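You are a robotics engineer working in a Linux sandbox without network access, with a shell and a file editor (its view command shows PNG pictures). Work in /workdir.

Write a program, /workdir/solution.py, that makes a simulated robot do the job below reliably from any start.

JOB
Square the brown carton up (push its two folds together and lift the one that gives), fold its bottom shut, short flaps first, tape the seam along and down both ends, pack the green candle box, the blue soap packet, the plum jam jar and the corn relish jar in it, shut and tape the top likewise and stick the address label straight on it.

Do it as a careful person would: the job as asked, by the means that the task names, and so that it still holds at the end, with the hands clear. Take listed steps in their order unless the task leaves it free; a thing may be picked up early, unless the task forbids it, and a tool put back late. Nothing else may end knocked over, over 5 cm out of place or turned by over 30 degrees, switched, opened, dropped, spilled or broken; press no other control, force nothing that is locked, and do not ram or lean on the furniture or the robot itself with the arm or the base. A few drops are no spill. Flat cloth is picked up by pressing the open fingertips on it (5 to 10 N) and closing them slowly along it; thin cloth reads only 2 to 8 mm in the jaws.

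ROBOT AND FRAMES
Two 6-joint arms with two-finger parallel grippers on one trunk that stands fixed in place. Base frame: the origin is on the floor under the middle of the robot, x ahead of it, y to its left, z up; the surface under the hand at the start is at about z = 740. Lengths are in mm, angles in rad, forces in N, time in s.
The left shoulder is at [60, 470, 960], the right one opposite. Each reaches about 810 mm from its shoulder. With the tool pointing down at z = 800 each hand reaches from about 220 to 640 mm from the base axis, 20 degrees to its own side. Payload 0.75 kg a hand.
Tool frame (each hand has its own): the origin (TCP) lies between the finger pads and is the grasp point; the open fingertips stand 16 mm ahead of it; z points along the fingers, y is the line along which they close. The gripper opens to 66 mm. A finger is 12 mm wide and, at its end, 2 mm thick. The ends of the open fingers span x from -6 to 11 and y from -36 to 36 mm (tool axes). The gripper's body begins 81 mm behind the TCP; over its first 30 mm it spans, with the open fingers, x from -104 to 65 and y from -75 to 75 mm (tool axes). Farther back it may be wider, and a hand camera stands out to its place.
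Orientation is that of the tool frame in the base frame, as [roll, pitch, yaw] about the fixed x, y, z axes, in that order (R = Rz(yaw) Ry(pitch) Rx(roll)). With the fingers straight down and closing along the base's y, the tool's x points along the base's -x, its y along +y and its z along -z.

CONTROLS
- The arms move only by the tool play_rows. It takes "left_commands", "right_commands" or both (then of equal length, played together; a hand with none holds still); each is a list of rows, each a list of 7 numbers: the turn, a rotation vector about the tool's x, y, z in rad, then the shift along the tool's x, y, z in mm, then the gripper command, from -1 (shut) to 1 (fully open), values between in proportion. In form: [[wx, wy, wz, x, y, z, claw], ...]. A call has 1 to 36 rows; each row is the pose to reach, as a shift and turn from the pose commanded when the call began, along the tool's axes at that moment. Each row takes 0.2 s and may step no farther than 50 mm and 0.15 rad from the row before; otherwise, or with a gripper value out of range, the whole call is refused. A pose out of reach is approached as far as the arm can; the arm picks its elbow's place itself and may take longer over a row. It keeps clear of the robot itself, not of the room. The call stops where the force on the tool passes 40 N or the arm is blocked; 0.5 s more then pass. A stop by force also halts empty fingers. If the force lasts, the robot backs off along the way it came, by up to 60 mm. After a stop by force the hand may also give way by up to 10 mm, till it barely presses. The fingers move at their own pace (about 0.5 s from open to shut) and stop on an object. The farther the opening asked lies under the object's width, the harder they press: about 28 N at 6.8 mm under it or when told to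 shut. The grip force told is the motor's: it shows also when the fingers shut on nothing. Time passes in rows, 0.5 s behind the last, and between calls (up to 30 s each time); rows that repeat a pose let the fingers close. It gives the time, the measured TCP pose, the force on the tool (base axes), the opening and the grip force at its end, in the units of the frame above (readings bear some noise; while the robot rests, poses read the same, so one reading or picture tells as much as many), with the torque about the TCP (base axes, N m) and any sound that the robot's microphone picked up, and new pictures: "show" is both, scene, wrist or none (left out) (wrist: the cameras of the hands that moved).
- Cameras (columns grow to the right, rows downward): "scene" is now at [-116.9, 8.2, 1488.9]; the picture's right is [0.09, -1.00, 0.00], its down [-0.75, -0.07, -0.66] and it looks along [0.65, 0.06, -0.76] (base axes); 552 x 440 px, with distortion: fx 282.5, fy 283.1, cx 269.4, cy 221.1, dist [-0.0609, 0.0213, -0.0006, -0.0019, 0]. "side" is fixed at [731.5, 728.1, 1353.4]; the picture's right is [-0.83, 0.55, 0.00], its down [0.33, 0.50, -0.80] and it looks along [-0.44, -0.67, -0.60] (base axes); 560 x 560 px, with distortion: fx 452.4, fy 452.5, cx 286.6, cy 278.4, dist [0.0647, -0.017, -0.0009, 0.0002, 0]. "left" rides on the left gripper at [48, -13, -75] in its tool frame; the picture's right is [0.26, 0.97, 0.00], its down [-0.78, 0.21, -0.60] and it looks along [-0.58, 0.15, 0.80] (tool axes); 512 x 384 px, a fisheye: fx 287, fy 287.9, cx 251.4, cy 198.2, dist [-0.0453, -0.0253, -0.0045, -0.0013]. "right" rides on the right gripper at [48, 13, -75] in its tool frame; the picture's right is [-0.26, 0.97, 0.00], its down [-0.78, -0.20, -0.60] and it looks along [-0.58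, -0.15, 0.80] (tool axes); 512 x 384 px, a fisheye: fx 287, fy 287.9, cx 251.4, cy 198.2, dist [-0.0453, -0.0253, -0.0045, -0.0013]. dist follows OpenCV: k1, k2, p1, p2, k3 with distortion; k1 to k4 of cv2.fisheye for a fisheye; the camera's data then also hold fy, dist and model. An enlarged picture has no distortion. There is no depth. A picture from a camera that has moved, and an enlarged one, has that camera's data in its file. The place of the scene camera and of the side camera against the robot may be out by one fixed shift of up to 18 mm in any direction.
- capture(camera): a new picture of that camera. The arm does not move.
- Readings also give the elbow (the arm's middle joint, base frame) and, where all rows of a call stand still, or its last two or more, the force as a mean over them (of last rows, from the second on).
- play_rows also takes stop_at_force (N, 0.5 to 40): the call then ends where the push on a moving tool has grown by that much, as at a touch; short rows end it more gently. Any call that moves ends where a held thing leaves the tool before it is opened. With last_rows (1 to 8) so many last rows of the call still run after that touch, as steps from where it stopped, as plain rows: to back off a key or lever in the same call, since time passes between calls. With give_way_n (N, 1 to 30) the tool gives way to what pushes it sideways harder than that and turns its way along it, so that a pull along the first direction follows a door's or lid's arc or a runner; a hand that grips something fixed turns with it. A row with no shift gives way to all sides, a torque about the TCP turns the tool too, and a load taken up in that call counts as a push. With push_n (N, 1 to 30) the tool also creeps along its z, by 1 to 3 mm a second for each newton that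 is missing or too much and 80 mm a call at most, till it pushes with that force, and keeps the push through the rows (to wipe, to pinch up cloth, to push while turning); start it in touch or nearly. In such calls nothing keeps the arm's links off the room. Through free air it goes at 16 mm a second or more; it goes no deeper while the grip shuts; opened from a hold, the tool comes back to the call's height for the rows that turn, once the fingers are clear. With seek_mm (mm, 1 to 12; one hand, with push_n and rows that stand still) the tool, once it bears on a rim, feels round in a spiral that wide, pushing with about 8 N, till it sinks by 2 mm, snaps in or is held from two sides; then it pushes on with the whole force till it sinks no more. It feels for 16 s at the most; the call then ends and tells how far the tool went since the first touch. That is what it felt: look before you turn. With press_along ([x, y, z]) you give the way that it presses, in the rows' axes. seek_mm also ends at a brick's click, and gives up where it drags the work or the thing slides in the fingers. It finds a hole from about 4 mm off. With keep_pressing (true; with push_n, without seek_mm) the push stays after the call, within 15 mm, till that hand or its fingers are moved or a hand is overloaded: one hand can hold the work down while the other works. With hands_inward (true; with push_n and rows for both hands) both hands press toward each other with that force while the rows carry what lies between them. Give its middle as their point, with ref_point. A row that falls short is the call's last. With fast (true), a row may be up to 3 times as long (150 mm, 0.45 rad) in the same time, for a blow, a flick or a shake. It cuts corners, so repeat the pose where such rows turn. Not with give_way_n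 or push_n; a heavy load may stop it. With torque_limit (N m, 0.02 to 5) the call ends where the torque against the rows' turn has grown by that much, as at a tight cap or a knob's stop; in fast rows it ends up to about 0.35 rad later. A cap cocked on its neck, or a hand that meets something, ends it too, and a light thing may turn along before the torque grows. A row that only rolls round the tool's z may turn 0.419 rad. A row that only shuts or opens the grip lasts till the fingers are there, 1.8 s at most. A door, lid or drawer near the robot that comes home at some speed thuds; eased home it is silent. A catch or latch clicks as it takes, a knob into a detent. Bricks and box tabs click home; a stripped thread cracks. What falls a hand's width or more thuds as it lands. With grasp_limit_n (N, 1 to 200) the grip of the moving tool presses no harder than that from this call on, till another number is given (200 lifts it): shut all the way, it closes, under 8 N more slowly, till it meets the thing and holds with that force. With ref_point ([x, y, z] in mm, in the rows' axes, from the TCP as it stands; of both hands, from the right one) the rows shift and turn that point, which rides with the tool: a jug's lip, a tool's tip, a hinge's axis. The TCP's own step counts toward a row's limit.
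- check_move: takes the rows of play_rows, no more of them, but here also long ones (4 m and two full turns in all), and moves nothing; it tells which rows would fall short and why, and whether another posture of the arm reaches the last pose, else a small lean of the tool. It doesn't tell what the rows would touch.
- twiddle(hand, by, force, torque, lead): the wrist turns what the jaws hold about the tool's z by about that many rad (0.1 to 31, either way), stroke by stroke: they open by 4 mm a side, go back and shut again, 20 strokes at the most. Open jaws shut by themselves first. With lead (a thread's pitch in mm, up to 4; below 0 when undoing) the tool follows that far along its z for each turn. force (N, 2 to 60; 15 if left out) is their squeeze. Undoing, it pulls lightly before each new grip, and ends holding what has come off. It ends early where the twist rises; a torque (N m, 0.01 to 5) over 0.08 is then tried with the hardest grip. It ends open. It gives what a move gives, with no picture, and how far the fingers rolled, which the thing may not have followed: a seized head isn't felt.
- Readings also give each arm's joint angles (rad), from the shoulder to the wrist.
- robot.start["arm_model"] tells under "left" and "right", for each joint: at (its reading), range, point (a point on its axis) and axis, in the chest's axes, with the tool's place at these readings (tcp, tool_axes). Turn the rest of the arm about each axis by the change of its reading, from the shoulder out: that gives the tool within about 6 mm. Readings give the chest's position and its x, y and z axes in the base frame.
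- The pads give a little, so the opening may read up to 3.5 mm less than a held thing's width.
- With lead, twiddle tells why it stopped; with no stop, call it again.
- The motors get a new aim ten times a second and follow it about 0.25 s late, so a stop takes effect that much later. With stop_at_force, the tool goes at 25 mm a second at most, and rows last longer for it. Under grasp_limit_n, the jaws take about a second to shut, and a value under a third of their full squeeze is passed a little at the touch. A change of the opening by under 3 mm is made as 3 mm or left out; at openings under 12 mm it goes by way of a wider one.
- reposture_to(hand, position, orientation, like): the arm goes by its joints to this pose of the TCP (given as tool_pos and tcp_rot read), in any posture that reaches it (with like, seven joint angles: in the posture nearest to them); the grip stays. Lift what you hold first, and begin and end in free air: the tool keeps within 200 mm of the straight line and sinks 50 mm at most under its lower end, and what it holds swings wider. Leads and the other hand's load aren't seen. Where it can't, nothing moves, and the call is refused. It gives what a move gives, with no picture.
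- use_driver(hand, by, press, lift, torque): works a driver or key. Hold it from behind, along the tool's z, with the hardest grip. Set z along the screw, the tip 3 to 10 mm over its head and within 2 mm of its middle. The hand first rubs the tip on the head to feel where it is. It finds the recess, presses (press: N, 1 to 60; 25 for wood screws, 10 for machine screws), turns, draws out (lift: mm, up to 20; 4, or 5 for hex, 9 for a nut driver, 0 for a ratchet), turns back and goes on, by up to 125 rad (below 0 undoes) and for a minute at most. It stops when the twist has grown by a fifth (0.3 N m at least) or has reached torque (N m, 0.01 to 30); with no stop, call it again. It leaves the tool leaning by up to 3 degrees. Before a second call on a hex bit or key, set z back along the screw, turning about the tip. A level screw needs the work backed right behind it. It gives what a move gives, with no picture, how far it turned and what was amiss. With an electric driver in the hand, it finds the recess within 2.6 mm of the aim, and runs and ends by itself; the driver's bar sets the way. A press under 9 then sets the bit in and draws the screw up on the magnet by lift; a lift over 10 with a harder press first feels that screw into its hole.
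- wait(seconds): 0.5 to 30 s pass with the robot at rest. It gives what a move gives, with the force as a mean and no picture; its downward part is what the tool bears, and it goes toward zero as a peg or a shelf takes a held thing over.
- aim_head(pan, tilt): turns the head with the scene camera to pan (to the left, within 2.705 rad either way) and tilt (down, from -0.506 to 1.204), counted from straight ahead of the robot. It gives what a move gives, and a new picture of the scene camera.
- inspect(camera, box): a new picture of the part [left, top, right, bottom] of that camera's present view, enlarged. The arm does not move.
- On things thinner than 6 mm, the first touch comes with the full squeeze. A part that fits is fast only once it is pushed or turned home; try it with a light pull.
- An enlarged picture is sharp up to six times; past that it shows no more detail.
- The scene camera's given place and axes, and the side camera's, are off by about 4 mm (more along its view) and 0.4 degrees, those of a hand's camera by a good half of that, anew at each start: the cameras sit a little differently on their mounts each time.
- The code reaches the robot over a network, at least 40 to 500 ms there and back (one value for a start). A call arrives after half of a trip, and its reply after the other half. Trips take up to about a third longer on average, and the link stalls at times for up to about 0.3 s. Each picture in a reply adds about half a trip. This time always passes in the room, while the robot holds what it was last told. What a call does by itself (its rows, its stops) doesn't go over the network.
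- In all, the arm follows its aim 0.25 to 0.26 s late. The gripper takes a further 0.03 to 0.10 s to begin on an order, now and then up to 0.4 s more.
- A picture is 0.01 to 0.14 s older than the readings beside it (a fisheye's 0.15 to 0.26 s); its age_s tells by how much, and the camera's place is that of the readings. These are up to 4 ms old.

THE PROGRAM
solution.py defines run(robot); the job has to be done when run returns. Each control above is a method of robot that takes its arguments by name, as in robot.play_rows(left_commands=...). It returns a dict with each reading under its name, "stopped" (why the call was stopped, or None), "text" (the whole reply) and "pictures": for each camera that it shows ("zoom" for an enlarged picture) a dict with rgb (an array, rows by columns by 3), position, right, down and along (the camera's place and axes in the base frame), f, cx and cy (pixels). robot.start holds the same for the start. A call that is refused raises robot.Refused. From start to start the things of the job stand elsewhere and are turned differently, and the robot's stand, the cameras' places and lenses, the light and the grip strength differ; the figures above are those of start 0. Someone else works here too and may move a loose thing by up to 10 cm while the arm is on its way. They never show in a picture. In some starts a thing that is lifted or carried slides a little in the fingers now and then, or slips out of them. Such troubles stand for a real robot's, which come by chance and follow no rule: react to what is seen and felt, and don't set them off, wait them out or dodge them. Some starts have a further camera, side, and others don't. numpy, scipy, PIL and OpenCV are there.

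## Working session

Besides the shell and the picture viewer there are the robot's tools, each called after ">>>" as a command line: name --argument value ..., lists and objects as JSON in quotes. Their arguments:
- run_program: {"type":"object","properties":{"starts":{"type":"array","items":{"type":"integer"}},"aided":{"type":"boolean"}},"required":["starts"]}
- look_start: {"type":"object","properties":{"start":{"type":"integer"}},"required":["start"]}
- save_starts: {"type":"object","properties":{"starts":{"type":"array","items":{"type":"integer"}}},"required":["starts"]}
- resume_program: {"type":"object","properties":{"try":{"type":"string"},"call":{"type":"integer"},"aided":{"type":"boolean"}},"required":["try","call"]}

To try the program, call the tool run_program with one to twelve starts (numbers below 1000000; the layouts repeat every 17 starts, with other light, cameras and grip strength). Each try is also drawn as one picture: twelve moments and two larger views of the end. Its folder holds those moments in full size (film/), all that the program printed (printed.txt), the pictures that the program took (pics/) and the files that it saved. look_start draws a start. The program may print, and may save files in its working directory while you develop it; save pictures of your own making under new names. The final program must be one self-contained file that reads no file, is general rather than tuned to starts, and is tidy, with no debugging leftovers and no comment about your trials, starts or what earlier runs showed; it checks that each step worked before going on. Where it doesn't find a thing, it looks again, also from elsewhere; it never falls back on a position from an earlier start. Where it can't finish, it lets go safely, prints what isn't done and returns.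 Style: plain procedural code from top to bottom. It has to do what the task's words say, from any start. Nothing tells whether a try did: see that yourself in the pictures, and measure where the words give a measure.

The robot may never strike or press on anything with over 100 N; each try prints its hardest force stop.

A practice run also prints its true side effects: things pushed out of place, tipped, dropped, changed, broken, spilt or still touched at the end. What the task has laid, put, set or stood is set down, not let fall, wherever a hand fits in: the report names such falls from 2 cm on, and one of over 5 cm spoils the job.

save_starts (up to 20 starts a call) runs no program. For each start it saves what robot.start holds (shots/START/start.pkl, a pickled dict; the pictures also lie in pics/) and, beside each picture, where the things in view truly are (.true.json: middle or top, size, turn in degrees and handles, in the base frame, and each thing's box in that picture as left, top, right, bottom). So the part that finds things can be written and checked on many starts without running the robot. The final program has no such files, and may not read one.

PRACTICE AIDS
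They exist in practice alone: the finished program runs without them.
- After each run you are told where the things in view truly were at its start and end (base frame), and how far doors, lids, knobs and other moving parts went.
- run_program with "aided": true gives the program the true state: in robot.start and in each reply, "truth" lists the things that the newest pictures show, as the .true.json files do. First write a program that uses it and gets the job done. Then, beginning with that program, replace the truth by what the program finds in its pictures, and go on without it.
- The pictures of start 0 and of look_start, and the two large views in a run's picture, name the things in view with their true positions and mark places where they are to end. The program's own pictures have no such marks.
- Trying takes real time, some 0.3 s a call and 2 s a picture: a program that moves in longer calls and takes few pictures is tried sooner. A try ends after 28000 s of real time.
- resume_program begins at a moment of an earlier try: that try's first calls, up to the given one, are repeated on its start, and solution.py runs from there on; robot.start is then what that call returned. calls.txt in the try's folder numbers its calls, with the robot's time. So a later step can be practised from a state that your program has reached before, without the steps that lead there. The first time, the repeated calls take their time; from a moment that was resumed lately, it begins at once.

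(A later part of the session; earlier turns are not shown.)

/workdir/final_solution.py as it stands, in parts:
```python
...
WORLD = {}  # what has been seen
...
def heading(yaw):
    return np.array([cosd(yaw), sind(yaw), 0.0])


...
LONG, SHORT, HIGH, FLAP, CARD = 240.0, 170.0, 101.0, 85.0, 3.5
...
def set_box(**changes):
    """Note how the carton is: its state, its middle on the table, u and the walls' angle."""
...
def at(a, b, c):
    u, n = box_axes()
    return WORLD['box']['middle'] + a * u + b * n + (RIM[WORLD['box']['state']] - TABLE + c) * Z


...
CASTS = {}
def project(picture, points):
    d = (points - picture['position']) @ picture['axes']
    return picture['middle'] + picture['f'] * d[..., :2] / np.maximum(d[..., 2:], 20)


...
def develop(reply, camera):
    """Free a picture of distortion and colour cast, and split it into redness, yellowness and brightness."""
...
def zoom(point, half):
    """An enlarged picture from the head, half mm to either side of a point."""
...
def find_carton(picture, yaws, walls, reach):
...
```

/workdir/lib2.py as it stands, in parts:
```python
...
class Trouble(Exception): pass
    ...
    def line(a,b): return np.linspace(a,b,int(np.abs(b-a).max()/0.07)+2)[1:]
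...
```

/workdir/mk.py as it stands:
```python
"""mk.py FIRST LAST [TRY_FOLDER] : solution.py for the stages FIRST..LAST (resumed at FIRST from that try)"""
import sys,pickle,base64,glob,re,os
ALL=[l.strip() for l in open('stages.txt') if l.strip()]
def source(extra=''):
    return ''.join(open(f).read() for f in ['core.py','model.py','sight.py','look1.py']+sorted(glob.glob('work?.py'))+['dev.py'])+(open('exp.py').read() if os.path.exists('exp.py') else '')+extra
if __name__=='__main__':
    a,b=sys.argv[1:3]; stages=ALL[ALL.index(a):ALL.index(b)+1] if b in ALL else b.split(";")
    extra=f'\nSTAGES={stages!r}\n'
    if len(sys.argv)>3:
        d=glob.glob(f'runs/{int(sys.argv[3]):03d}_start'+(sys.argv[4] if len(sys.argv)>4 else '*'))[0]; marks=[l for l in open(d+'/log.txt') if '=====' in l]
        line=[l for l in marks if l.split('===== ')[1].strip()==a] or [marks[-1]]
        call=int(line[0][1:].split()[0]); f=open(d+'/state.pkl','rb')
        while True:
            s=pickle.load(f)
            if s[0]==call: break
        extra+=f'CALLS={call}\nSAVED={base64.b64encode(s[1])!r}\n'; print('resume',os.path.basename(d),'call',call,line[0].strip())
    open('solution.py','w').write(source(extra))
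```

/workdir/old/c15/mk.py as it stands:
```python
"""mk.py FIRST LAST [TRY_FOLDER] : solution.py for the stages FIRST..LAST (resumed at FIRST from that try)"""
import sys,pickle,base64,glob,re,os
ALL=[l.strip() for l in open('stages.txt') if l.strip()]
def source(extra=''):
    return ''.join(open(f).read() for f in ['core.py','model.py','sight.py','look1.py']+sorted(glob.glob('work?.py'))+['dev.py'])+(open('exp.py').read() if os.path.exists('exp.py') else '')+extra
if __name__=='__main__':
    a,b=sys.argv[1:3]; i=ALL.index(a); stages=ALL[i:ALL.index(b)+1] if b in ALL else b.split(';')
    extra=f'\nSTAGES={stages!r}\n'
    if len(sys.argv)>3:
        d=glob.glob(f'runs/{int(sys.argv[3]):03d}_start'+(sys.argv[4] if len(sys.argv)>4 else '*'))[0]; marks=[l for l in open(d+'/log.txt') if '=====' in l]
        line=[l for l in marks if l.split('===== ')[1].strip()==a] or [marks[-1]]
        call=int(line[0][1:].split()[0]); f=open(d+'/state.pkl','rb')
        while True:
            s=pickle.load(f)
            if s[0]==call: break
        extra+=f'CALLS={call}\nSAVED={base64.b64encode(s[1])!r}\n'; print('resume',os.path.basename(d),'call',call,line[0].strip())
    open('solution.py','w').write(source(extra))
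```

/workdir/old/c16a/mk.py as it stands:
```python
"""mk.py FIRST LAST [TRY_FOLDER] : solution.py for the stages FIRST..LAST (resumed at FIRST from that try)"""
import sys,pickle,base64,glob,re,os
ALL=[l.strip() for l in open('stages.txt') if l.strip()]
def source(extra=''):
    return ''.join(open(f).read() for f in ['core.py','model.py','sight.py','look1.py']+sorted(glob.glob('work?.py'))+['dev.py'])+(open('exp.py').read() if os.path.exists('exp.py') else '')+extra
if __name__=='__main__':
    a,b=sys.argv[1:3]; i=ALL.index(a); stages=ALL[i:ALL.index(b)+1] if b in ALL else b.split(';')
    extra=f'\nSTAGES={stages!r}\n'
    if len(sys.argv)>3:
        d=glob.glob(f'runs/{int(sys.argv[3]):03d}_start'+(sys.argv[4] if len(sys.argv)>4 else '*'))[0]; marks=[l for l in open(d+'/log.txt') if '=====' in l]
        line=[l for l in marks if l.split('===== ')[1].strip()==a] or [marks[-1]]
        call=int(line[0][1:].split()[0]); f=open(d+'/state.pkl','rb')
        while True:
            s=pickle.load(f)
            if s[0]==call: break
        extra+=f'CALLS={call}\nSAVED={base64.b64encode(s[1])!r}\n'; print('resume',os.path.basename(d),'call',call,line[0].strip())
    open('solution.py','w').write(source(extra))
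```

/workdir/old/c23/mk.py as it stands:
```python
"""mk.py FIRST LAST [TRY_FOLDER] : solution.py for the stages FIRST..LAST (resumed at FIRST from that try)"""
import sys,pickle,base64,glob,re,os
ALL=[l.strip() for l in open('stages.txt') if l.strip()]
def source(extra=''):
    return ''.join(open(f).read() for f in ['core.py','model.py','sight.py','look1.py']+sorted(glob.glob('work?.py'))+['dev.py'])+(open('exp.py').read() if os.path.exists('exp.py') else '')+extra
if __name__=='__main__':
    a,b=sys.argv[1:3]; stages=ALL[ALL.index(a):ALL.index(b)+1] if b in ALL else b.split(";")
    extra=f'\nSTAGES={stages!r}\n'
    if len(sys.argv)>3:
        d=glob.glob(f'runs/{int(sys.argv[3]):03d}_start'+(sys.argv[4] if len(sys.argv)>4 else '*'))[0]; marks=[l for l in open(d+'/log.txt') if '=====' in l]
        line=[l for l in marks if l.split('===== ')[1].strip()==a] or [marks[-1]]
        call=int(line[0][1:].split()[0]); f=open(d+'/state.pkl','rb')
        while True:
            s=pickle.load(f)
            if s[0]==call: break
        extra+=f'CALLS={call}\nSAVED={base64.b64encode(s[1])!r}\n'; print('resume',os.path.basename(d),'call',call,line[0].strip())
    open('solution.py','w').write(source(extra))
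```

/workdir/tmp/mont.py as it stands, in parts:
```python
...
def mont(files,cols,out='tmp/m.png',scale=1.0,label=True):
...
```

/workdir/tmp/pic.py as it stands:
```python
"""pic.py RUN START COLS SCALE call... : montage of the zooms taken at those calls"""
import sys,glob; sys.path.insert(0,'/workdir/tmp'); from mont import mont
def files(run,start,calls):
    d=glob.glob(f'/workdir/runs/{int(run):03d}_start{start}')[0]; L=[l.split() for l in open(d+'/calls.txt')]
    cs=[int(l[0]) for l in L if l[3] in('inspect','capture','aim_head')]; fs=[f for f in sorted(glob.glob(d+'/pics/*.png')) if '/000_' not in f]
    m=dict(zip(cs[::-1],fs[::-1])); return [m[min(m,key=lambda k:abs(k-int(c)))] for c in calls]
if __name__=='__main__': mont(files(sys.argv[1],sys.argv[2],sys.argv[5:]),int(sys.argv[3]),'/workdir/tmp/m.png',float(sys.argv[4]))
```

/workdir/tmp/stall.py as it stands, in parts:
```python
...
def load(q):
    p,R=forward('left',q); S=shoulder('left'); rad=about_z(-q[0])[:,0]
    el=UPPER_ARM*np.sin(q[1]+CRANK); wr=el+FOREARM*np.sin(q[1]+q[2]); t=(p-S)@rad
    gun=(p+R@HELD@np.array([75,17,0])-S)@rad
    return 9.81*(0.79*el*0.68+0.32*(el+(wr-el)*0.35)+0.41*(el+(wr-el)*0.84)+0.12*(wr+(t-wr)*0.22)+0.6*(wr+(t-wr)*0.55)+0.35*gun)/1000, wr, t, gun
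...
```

View /workdir/tmp/m.png

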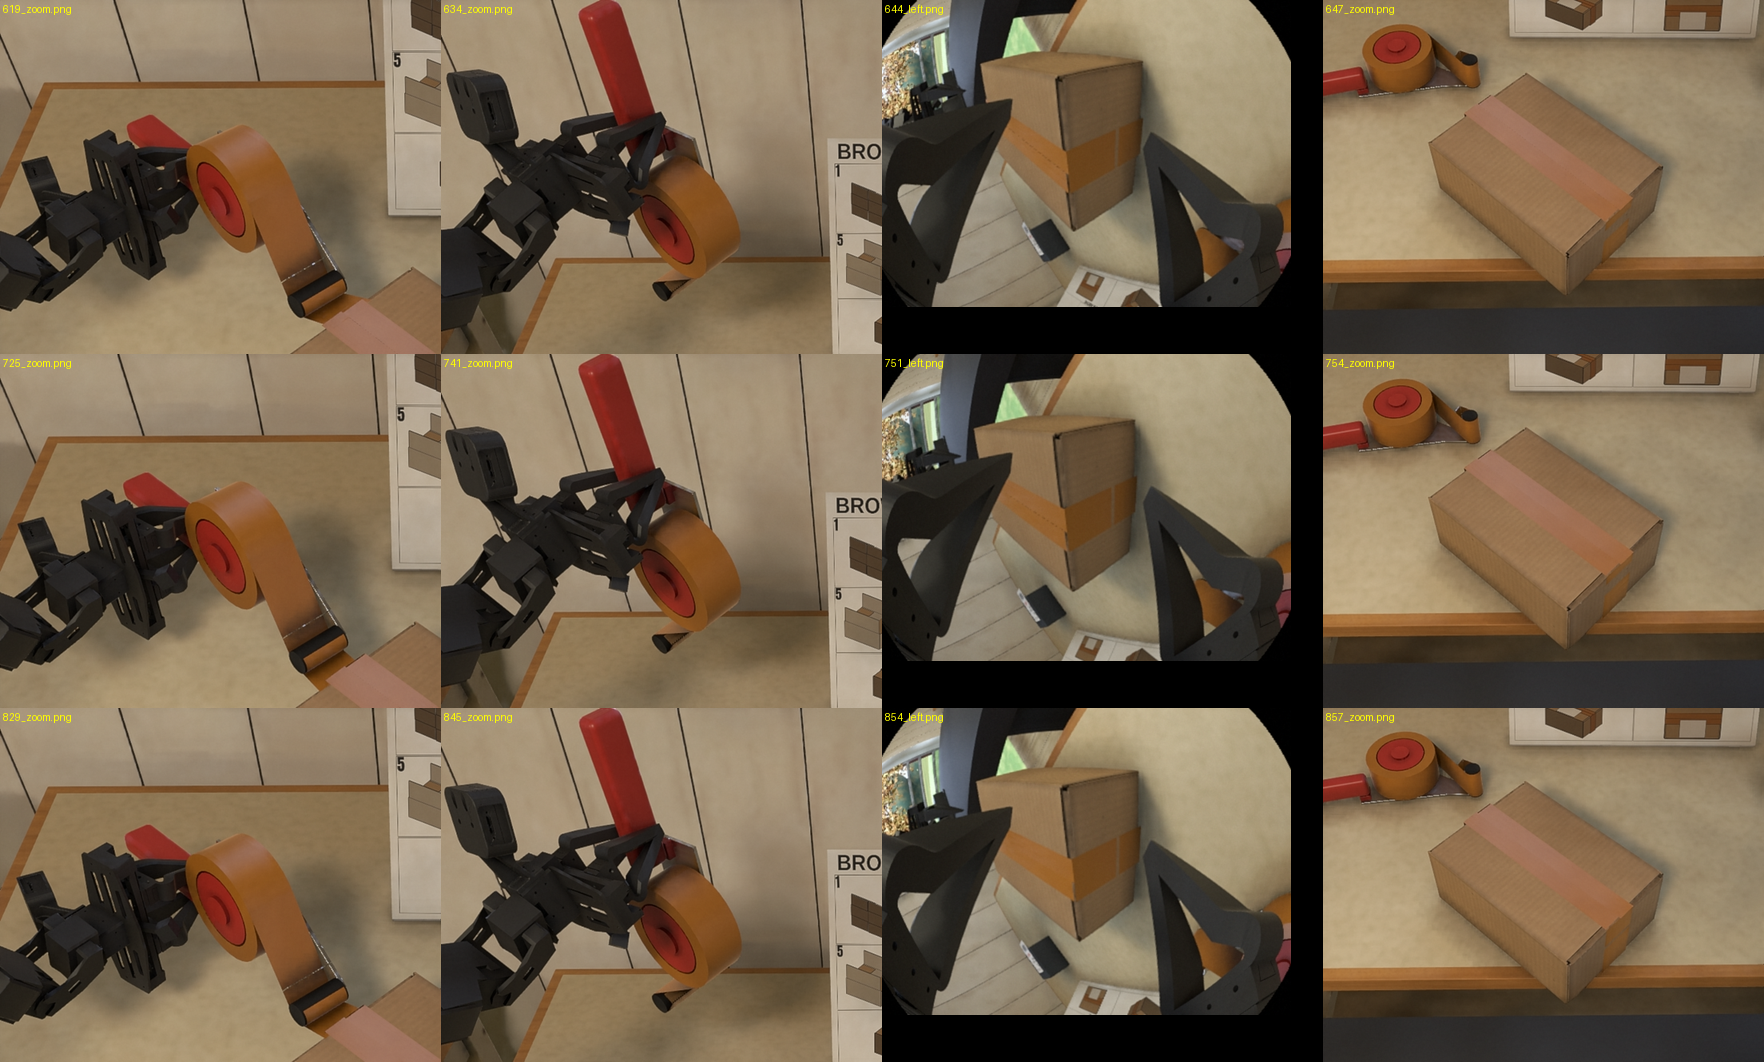

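```bash
cd /workdir && export OMP_NUM_THREADS=1 && sed -n '119,345p' work2.py; ls tmp/*.py | tr '\n' ' '; ls *.md *.txt 2>/dev/null
```

```text
def pried():
    """The angle by which the gun's handle has levered the jaws open."""
    return np.interp(gap('left'), [22, 23, 24.6, 26.9, 30.1], [0, 5, 11, 18, 26])


def look_at_held_gun():
    """See how the gun hangs in the hand, where it can slip and swing; say how well it matches."""
    (position, R), (offset, held) = pose('left'), WORLD['hold']
    parts = [*LOOKS['red tape gun'][0][:2], slab((32, -50, -24), (125, -40, 24))]
    if gap('left') < 12:
        raise Trouble('the tape gun is not in the hand')

    def model(x):
        return [position + (x[:3] + (part - GRIP) @ (spin(x[3:]) @ HELD).T) @ R.T for part in parts]

    def fit_from(guess):
        return fit(picture, signs, model, [*guess[:5], pried()], [5, 4, 6, 3, 8, 3], (40, 30, 20, 12, 8, 5, 4, 4))

    picture = zoom(position + R @ (offset - held @ ROLLER), 210)
    signs = evidence(picture, LOOKS['red tape gun'][2](picture))
    last = np.r_[offset - held @ (ROLLER - GRIP), np.degrees(rotvec(held @ HELD.T))]
    x, _, match = fit_from(last - np.clip(last / 2, -5, 5))
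    slipped = max((fit_from([slide, 0, out, 0, swing]) for slide in (0, 25, 50) for out in (0, 25)
                   for swing in (-40, -20, 0, 20)), key=lambda found: found[2] - np.linalg.norm(found[0][:3]) / 300)
    if match < 0.36 or slipped[2] > match + 0.17:
        x, _, match = slipped
    held = spin(x[3:]) @ HELD
    saw_held(x, match, held)
    if match > 0.36:
        WORLD['hold'] = x[:3] + held @ (ROLLER - GRIP), held
    return match


def roll(*places, step=8):
    keys = [taping_key(*place) for place in places]
    check('left', keys)
    LINK['heard'] = ''
    move('left', *keys, step=step, bend=4.5)
    log('   roller', where(pose('left')[0] + pose('left')[1] @ WORLD['hold'][0]).round(), 'lag', [round(lag('left', d)) for d in (*box_axes(), Z)], 'F', [round(push('left', d)) for d in (*box_axes(), Z)], round(gap('left'),1), LINK['heard'][-40:])
    return LINK['heard']


def aim_gun(*place):
    """Bring the roller to a place in free air, and put right how the gun is seen to hang there."""
    for _ in range(3):
        move('left', taping_key(*place), step=15, bend=4.5)
        settle('left')
        before = WORLD['hold']
        if look_at_held_gun() < 0.15:
            raise Trouble('the tape gun hangs askew')
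        if np.linalg.norm(WORLD['hold'][0] - before[0]) < 4 and angle_between(WORLD['hold'][1], before[1]) < 3:
            return


def on_seam(a, c):
    return a, 8, c, np.interp(a, [-112, -80, 119], [84, 82, 78])


def press_roller(a, force):
    """Step the roller down onto the seam until it bears with that force; return the height that it is aimed at."""
    look_at_carton()
    aim_gun(*on_seam(a, 26))
    least = lag('left', -Z)
    for c in range(22, -46, -4):
        roll(on_seam(a, c))
        least = min(least, lag('left', -Z))
        if lag('left', -Z) - least > force * give('left', Z) or (DRY and c < -8):
            return c
    raise Trouble('the roller felt nothing')


def tab_end():
    """The top's tape ends above where the bottom's comes up."""
    return -55 if WORLD['box']['state'] == 'standing' else -39


def bring_gun():
    """Take the gun to the near end; where it slides in the jaws on the way, it is laid down and taken anew."""
    for allowed in (19, 22, 25, np.inf):
        take_gun()
        roll(*WAY_TO_NEAR_END, step=25)
        aim_gun(*on_near_wall(-156, -10))
        offset, held = WORLD['hold']
        if np.linalg.norm((offset - held @ (ROLLER - GRIP))[::2]) < allowed:
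            return
        roll(*WAY_TO_NEAR_END[::-1], step=25)
        put_gun_back()


def on_near_wall(a, c, twist=0):
    return a, 5, c, 87, twist, 3


def tape_near_end():
    """Start the tape low on the near wall; the right hand keeps the carton from sliding.

    The hand twists the gun, which pries the jaws open, until the tape is heard to rip off the roll, and a little more.
    """
    bear('right', 21)
    low = max(tab_end(), -46)
    for more in (6, 12):
        roll(on_near_wall(-152, low), on_near_wall(-143, low))
        for twist in range(4, 25, 4):
            if 'rip' in roll(on_near_wall(-127, low, twist), step=4) or (DRY and twist > 20):
                break
        twist += more
        heard = roll(on_near_wall(-127, low, twist), on_near_wall(-127, -12, twist), step=4)
        if 'rip' in heard or more > 6 or DRY:
            break
        roll(on_near_wall(-150, -20))
        aim_gun(*on_near_wall(-156, -10))
    roll(on_near_wall(-127, -5, twist), on_near_wall(-128, 7), (-116, 5, 24, 86), step=4)


def tape_along():
    """The roller and the first stretch of tape hold the flaps, so the right hand can make way."""
    c = press_roller(-112, 8.5)
    roll(on_seam(-92, c))
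    ease('right')
    u, n = box_axes()
    move('right', *[shifted(aim('right'), way) for way in (30 * Z + 10 * u, 45 * Z + 45 * u, 60 * Z + 45 * u - 150 * n)])
    for a in np.linspace(-50, 116, 5):
        if 'rip' not in roll(on_seam(a, c)) and not DRY:
            roll(on_seam(a, 26))
            c = press_roller(a - 60, 10)
            roll(on_seam(a, c))


def tape_far_end():
    """Dab the tape over the far edge, roll it down and tip the blade against it; the right hand backs the carton.

    Where the jaws are pried open, the gun's nose runs down the wall by itself.
    """
    def stop_keys(R):
        return [tips_at(at(a, 0, c), R, OPEN) for a, c in ((-165, 20), (-140, -22), (-122, -22))]

    look_at_carton()
    keys = approach({'right': lambda: [stop_keys(slanting(0, lean, flip)) for lean in (50, 40, 30) for flip in (-1, 1)]},
                    look_at_carton)['right']
    roll((119, 0, 30, 70), step=12)
    for force in (7.5, 9, 10.5):
        roll((155, 0, 35, 35), (150, 0, 24, 0), step=12)
        look_at_carton()
        u = WORLD['box']['u']
        move('right', *stop_keys(keys[0][1])[1:], step=10)
        look_at_held_gun()
        roll((152, 0, 22, 0))
        aim_gun(152, 0, 6, 0)
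        free, level = lag('left', -u), pried()
        for c in range(-2, -31, -7):
            roll((152, 0, c, 0), (152, 0, c, 0), (118, 0, c, 0), step=5)
            pressed = lag('left', -u) - free
            deep = 118 - np.clip(1.3 * (force * give('left', u) - pressed), 0, 14) * (pressed > 5)
            roll((deep, 0, c, 0), step=4)
            sunk = 3.4 * (pried() - level)
            if sunk > 30 or c + lag('left', -Z) < -7 and lag('left', -u) - free > 5 + (118 - deep) / 5 or (DRY and c < -5):
                break
        heard = roll((deep, 0, tab_end() + sunk / 2 - np.clip(lag('left', -Z), 2, 8), 0), step=4)
        if 'rip' in heard and lag('left', -Z) < 9.5 or sunk > 30 or force > 10 or DRY:
            break
        roll((deep + 25, 0, tab_end(), 30), (165, 0, tab_end(), 50), (160, 0, 30, 50))
    roll((deep + 16, 0, tab_end() + 4, 30), (deep + 16, 0, tab_end() + 4, 62, -8), step=5)
    roll((170, 0, tab_end(), 60), (165, 30, 50, 70), step=15)
    withdraw('right', 60)


def lowering_keys():
    """With its nose on the table, the gun swings back in the jaws to how it was taken."""
    offset, held = WORLD['hold']
    WORLD['hold'] = offset + (HELD - held) @ (ROLLER - GRIP), HELD
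    options = [[aim('left'), *raising_keys(*WORLD['gun home'], *way)[::-1]] for way in RAISINGS]
    return options[choose('left', options, ('carton', 'arm', 'leaflet'), held=True)[0]]


def put_gun_back():
    centre, yaw = WORLD['things']['red tape gun'] = WORLD['gun home']
    move('left', lowering_keys()[1], step=25, bend=4.5)
    settle('left')
    look_at_held_gun()
    keys = lowering_keys()
    move('left', *keys[1:3], step=25, bend=4.5)
    move('left', *keys[3:], step=12, bend=4.5)
    set_thing('red tape gun', [*centre[:2], yaw])
    let_go(54)
    nudge('left', 80 * Z)


def is_bare(picture, places):
    """Tape is redder than the card to either side of it, and less yellow where it glares; places are (a, c)."""
    def excess(colour):
        on, beside = (np.median(sample(picture[colour], project(picture, np.array(
            [[at(a, b, c) for b in across] for a, c in places]))), 1) for across in (range(-14, 15, 4), (-60, -45, 45, 60)))
        return on - beside

    signs = excess('red') - np.minimum(excess('yellow'), 0) / 3
    log('   tape', (100 * signs).round())
    return signs < 0.035


def bare_places():
    """The head looks at the seam and the near end, the left hand at the far end."""
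    u, n = box_axes()
    tab = np.array([(LONG / 2 + CARD, c) for c in (-10, -21, -32)])
    far_end = view_from_hand('left', at(LONG / 2, 0, -20), -u - 0.7 * n - 0.8 * Z, 220)
    park('right')
    return np.r_[is_bare(look_at_carton(), [*tab * [-1, 1], *[(a, 1) for a in SEAM]]),
                 is_bare(far_end, tab)]


def bottom_is_up():
    """Either way up the carton has the same outline, so the tape has to tell."""
    top = RIM['standing'] + 1 - RIM[WORLD['box']['state']]
    return is_bare(look_at_carton(), [(a, top) for a in SEAM]).mean() < 0.35


def tape_seam():
    bring_gun()
    tape_near_end()
    tape_along()
    WORLD['taped'] = WORLD['box']['state']
    tape_far_end()
    put_gun_back()
tmp/S.py tmp/an.py tmp/cal.py tmp/cal2.py tmp/cal3.py tmp/cal4.py tmp/cal5.py tmp/cal6.py tmp/cl.py tmp/col.py tmp/col2.py tmp/cr.py tmp/db.py tmp/dbg.py tmp/dip.py tmp/e.py tmp/e1.py tmp/e2.py tmp/e23a.py tmp/e23b.py tmp/e3.py tmp/ed.py tmp/ends.py tmp/ev.py tmp/ev2.py tmp/ev3.py tmp/ev4.py tmp/exp_near.py tmp/exp_true_gun.py tmp/fe.py tmp/fe2.py tmp/fit116.py tmp/fitall.py tmp/flipcheck.py tmp/fr.py tmp/frc.py tmp/g1.py tmp/g5.py tmp/g6.py tmp/gd.py tmp/gk.py tmp/gs.py tmp/gt.py tmp/hg.py tmp/jq.py tmp/lay.py tmp/leaf.py tmp/mont.py tmp/mv.py tmp/ne.py tmp/near.py tmp/ntab.py tmp/o.py tmp/pic.py tmp/pl2.py tmp/plan.py tmp/probe.py tmp/pt.py tmp/reg.py tmp/room.py tmp/s.py tmp/slab.py tmp/sn.py tmp/snp.py tmp/so.py tmp/so2.py tmp/so3.py tmp/sp.py tmp/st.py tmp/st2.py tmp/stall.py tmp/stall2.py tmp/stall3.py tmp/stn.py tmp/summ.py tmp/t.py tmp/t1.py tmp/t10.py tmp/t2.py tmp/t3.py tmp/t4.py tmp/t5.py tmp/t6.py tmp/t7.py tmp/t8.py tmp/t9.py tmp/tc.py tmp/tp.py tmp/true_gun.py tmp/tw.py tmp/v23.py tmp/wall.py tmp/yaws.py NOTES.md
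stages.txt
```

```bash
cd /workdir && python3 - <<'E'
import sys,glob; sys.path.insert(0,'tmp'); from mont import mont
fs=[[f for f in sorted(glob.glob(f'runs/137_start{s}/pics/*zoom.png'))][4] for s in (199,191)]
print(fs); mont(fs,2,'tmp/m.png',1.5)
E
```

```text
['runs/137_start199/pics/010_zoom.png', 'runs/137_start191/pics/009_zoom.png']
```

View /workdir/tmp/m.png

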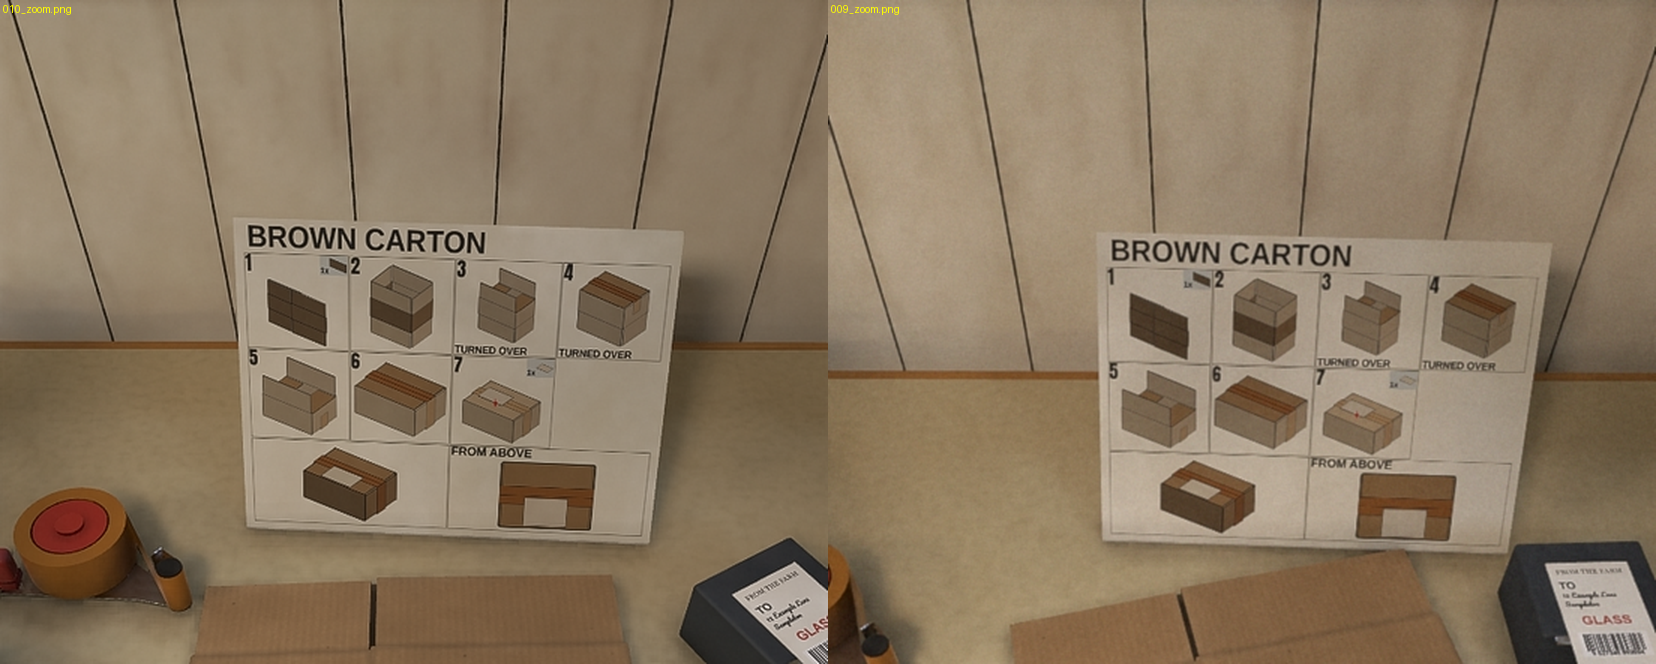

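```bash
cd /workdir && export OMP_NUM_THREADS=1; cat tmp/ntab.py; cat tmp/tc.py | head -30
```

```text
"""near tab as seen at the first look of tape_along, and at the final check"""
import sys,re,os; sys.path.insert(0,'/workdir/tmp')
from tp import *
import tp
for run in map(int,sys.argv[1:]):
  for d in sorted(glob.glob(f'/workdir/runs/{run:03d}_start*')):
    start=int(d.split('start')[1]); L=open(d+'/log.txt').read().split('\n'); S=None
    for i,l in enumerate(L):
        if '===== tape_along' in l:
            S=S or {s[0]:s for s in shots(run,start)}
            call=int([m for m in L[i:] if '] look' in m][0][1:].split()[0])
            p=S[call][4](); x,m,_=find_carton(p,(0,),(0,),40); set_box(middle=x[:2],u=heading(x[3]),wall=x[4])
            fin=[m for m in L[i:] if '   tape [' in m]
            tp.log=lambda *a: print(run,start,call,WORLD['box']['state'][:2],a[1],'final',re.sub(' +',' ',fin[0].split('tape')[1])[:16] if fin else '', 'presses',sum('roller' in m and 'held' not in m for m in L[max(j for j in range(i) if 'tape_near_end' in L[j]):i])//2-1)
            tape_lies(p,[(-LONG/2-CARD,c) for c in (-10,-30,-50)])
"""tc.py RUN START first last : true carton at each picture"""
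import sys; sys.path.insert(0,'/workdir/tmp')
from tp import *
run,start,a,b=map(int,sys.argv[1:5]); d=glob.glob(f'/workdir/runs/{run:03d}_start{start}')[0]
for call,stage,truth,arms,box in unpickle(d+'/truth.pkl'):
    if a<=call<=b:
        WORLD['box']=box; LINK['last_truth']=truth; t=true_carton(); g={x['name']:x for x in truth}.get('red tape gun')
        print(call,stage,*( [where(t[0])[:2].round(),round(yaw_of(t[1])),t[3]] if t else []), *([where(np.array(g['centre'])).round(),g['yaw'],g['tilt']] if g else []),round(arms['left'][1],1))
```

```bash
cd /workdir && export OMP_NUM_THREADS=1 && cat tmp/tp.py | cut -c1-260; sed -n '/^def find_carton/,/^def look_at(/p' sight.py look1.py | head -90; sed -n '/^def develop/,/^def /p' sight.py | cut -c1-200
```

```text
"""offline: pictures of a run with the program's state at that time"""
import sys; sys.path.insert(0,'/workdir'); sys.path.insert(0,'/workdir/tmp')
import mk,glob,json,pickle,numpy as np,cv2
from pic import files
exec(compile(mk.source(),'sol','exec'))
def log(*a): print(*a)
def unpickle(f):
    f=open(f,'rb')
    while True:
        try: yield pickle.load(f)
        except EOFError: return
def shots(run,start):
    S=list(_shots(run,start)); CASTS.clear()
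    for x in S[:18]:
        cam=files(run,start,[x[0]])[0].split('_')[-1][:-4]
        if cam not in CASTS: x[4]()
    return S
def _shots(run,start):
    d=glob.glob(f'/workdir/runs/{run:03d}_start{start}')[0]
    for call,stage,truth,arms,box in unpickle(d+'/truth.pkl'):
        def get(call=call,box=box):
            f=files(run,start,[call])[0]; raw=json.load(open(f[:-3]+'json')); raw['rgb']=cv2.imread(f)[...,::-1].copy()
            from vis import load
            cam=f.split('_')[-1][:-4]; p=develop({'pictures':{cam:load(f) if 'position' not in raw else raw}},cam); WORLD.update(blocks={},things=dict(box['things']),box=dict(box)); ERRORS.update(box['errors'])
            return moved(p,p['position'],ERRORS['scene']) if 'zoom' in f else p
        yield call,stage,{t['name']:t for t in truth},box,get
def state(run,start,call):
    for c,b in unpickle(glob.glob(f'/workdir/runs/{run:03d}_start{start}')[0]+'/state.pkl'):
        if c==call: a,w,e=pickle.loads(b); ARM.update(a); WORLD.clear(); WORLD.update(w); ERRORS.update(e); LINK['stage']=''; return
    raise KeyError(call)
def find_carton(picture, yaws, walls, reach):
    state, flat = WORLD['box']['state'], WORLD['box']['wall'] < 5 and walls == (0,)
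    upper, lower = {'lying': (1, 1), 'standing': (10, 4), 'upright': (12, 0.1)}[state]
    spread = [30, 30, 0.1 if state == 'lying' else 1, 10, 0.1 if flat else 2 if state == 'upright' else 10,
              *[upper] * 4, *[lower] * 4]
    signs = evidence(picture, like_flat_card(picture) if flat else like_card(picture))
    found = [locate(picture, signs, lambda x: carton_parts(state, x), [carton_guess(yaw, wall) for yaw in yaws],
                    spread, reach) for wall in walls]
    return max(found, key=lambda f: f[2])


def look_at_carton(yaws=(0, -12, 12), walls=(0,), reach=130, hands_free=False):
    for picture in views_of(WORLD['blocks']['carton'][0], 290, hands_free):
        x, match, _ = find_carton(picture, yaws, walls, reach)
        saw_carton(x, match)
        if match > 0.5:
            set_box(middle=x[:2], u=heading(x[3]), wall=x[4])
            return picture
        yaws, walls, reach = range(-48, 49, 12), (0, -20, 20), reach + 60
    raise Trouble('the carton is not to be seen')


def likeliest(picture, changes, yaws=(0,)):
    """Of some changes that may have come over the carton, the first, unless a picture speaks for another."""
    before, marks = WORLD['box'], []
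    for change in changes:
        WORLD['box'] = {**before, **change}
        marks.append(find_carton(picture, yaws, (0,), 30 * len(yaws))[2])
    WORLD['box'] = before
    log('   marks', np.round(marks))
    marks[0] += 0.08 * abs(marks[0])
    return changes[int(np.argmax(marks))]


def set_thing(name, x):
    centre, R = np.array([x[0], x[1], TABLE + LOOKS[name][1]]), turn(Z, x[2])
    WORLD['things'][name] = centre, x[2]
    if name == 'address label':
        WORLD['blocks']['feeder'] = block(centre + R @ [0, 14, -37], [120, 142, 78], R)
    elif name == 'leaflet':
        WORLD['blocks'][name] = block(centre + R @ turn(Y, -54) @ [0, 0, -30], [336, 426, 66], R @ turn(Y, -54))
    else:
        WORLD['blocks'][name] = block(centre, GOODS.get(name, (307, 125, 58)), R)


def find(picture, name, place, yaws, reach):
    """Look for a thing round a place in a picture, note it if it is there, and say how well it matches."""
    likeness = LOOKS[name][2](picture)
    signs = 2 * likeness - 1 if name == 'address label' else evidence(picture, likeness)
    if 'jar' in name:
        centre, yaw = WORLD['things']['red tape gun']
        signs = np.minimum(signs, 1 - silhouette(picture, thing_parts('red tape gun', [*centre[:2], yaw])))
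    if name in GOODS and WORLD['box']['state'] != 'lying':
        signs = np.maximum(signs, silhouette(picture, carton_parts(WORLD['box']['state'], carton_guess())) - 1)
    x, match, _ = locate(picture, signs, lambda x: thing_parts(name, x), [(*place[:2], yaw) for yaw in yaws],
                         [30, 30, 0.1 if 'jar' in name else 15], reach)
    saw_thing(name, x, match)
    if name == 'address label':
        match -= 0.3  # the bare feeder has white on it too
    if match > 0.3:
        set_thing(name, x)
    return match


def turns_of(name, yaw):
    if name == 'red tape gun':
        return range(-266, 90, 16)
    return [0] if 'jar' in name else yaw + np.arange(-80, 81, 16) / (1 if name in GOODS else 1.6)


def look_for(names, place, half, yaw=0):
    for number, picture in enumerate(views_of(place, half, True)):
        names = [name for name in names if find(picture, name, place, turns_of(
            name, WORLD['things'].get(name, (place, yaw))[1]), (1.2 + 0.45 * number) * half) <= 0.3]
        if not names:
            return
    raise Trouble(f'the {names[0]} is not to be seen')


def look_at(name):
def develop(reply, camera):
    """Free a picture of distortion and colour cast, and split it into redness, yellowness and brightness."""
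    raw = reply['pictures'][camera]
    rgb, f, middle = np.asarray(raw['rgb']), raw['f'], np.array([raw['cx'], raw['cy']])
    if raw.get('model') == 'fisheye':
        lens = np.array([[f, 0, middle[0]], [0, raw['fy'], middle[1]], [0, 0, 1.0]])
        f, middle = 260.0, np.array([340.0, 240.0])
        plain = np.array([[f, 0, middle[0]], [0, f, middle[1]], [0, 0, 1.0]])
        rgb = cv2.fisheye.undistortImage(rgb, lens, np.array(raw['dist'], float), None, plain, (680, 480))
    red, green, blue = cv2.split(np.log(cv2.GaussianBlur(rgb.astype(np.float32), (0, 0), 0.8) + 4))
    red, yellow, light = red - green, green - blue, np.exp(np.maximum(np.maximum(red, green), blue))
    light /= np.percentile(light, 90)
    if camera not in CASTS:
        CASTS[camera] = colour_cast(red[light > 0.5], yellow[light > 0.5]).astype(np.float32)
    return {'position': np.array(raw['position'], float), 'f': f, 'middle': middle,
            'axes': np.c_[raw['right'], raw['down'], raw['along']], 'rgb': rgb, 'size': np.array(red.shape[::-1]),
            'red': red - CASTS[camera][0], 'yellow': yellow - CASTS[camera][1], 'light': light}


def ramp(value, zero, one):
```

```bash
cd /workdir && export OMP_NUM_THREADS=1 && cat > tmp/legs.py <<'E'
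"""legs.py RUN...: rectified near wall (bottom tape, top tape) -> tmp/m.png ; lines at 0,30,50 mm"""
import sys; sys.path.insert(0,'/workdir/tmp')
from tp import *
from PIL import Image, ImageDraw
def get(f):
    raw=json.load(open(f[:-3]+'json')); raw['rgb']=cv2.imread(f)[...,::-1].copy()
    from vis import load
    return develop({'pictures':{'zoom':load(f) if 'position' not in raw else raw}},'zoom')
ims=[]
for run in sys.argv[1:]:
  for d in sorted(glob.glob(f'runs/{run}_*')):
    fs=sorted(glob.glob(d+'/pics/*.png')); far=[]
    for i,f in enumerate(fs):
        if f.endswith('left.png') and i>25:
            j=json.load(open(f[:-3]+'json'))
            if j['along'][1]<-0.55 and j['position'][2]>900 and j['position'][1]<340 and j['along'][2]>-0.72: far.append(i)
    if not far: continue
    CASTS.clear(); get([f for f in fs if 'zoom' in f][0])
    for state,i in (('standing',far[0]),('upright',far[-1])):
        p=get(fs[i+1]); WORLD.update(blocks={},things={},box={})
        set_box(state=state,middle=np.array([380.,15.]),u=heading(40),wall=90,folds=[90]*4)
        for r in (100,20):
            x,m,_=find_carton(p,(0,-8,8),(0,),r); set_box(middle=x[:2],u=heading(x[3]),wall=x[4])
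        B,C=np.meshgrid(np.arange(45,-45,-0.6),np.arange(12,-105,-0.6))
        o=at(-LONG/2-CARD,0,0); P=o+B[...,None]*(at(-LONG/2-CARD,1,0)-o)+C[...,None]*Z
        uv=project(p,P).astype(np.float32); w=cv2.remap(p['rgb'],uv[...,0],uv[...,1],cv2.INTER_CUBIC)
        im=Image.fromarray(np.clip(w*1.5,0,255).astype('uint8')); D=ImageDraw.Draw(im)
        for c in (0,30,50): D.line([(0,(12+c)/0.6),(18,(12+c)/0.6)],fill=(0,255,255))
        D.text((2,183),d.split('start')[1]+' '+state[:2],fill=(255,255,0)); ims.append(im)
W,H=ims[0].size; cols=12; M=Image.new('RGB',(W*cols,H*((len(ims)+cols-1)//cols)))
for k,im in enumerate(ims): M.paste(im,(k%cols*W,k//cols*H))
M.save('tmp/m.png')
E
python3 tmp/legs.py 132 137
```

```text
(no output)
```

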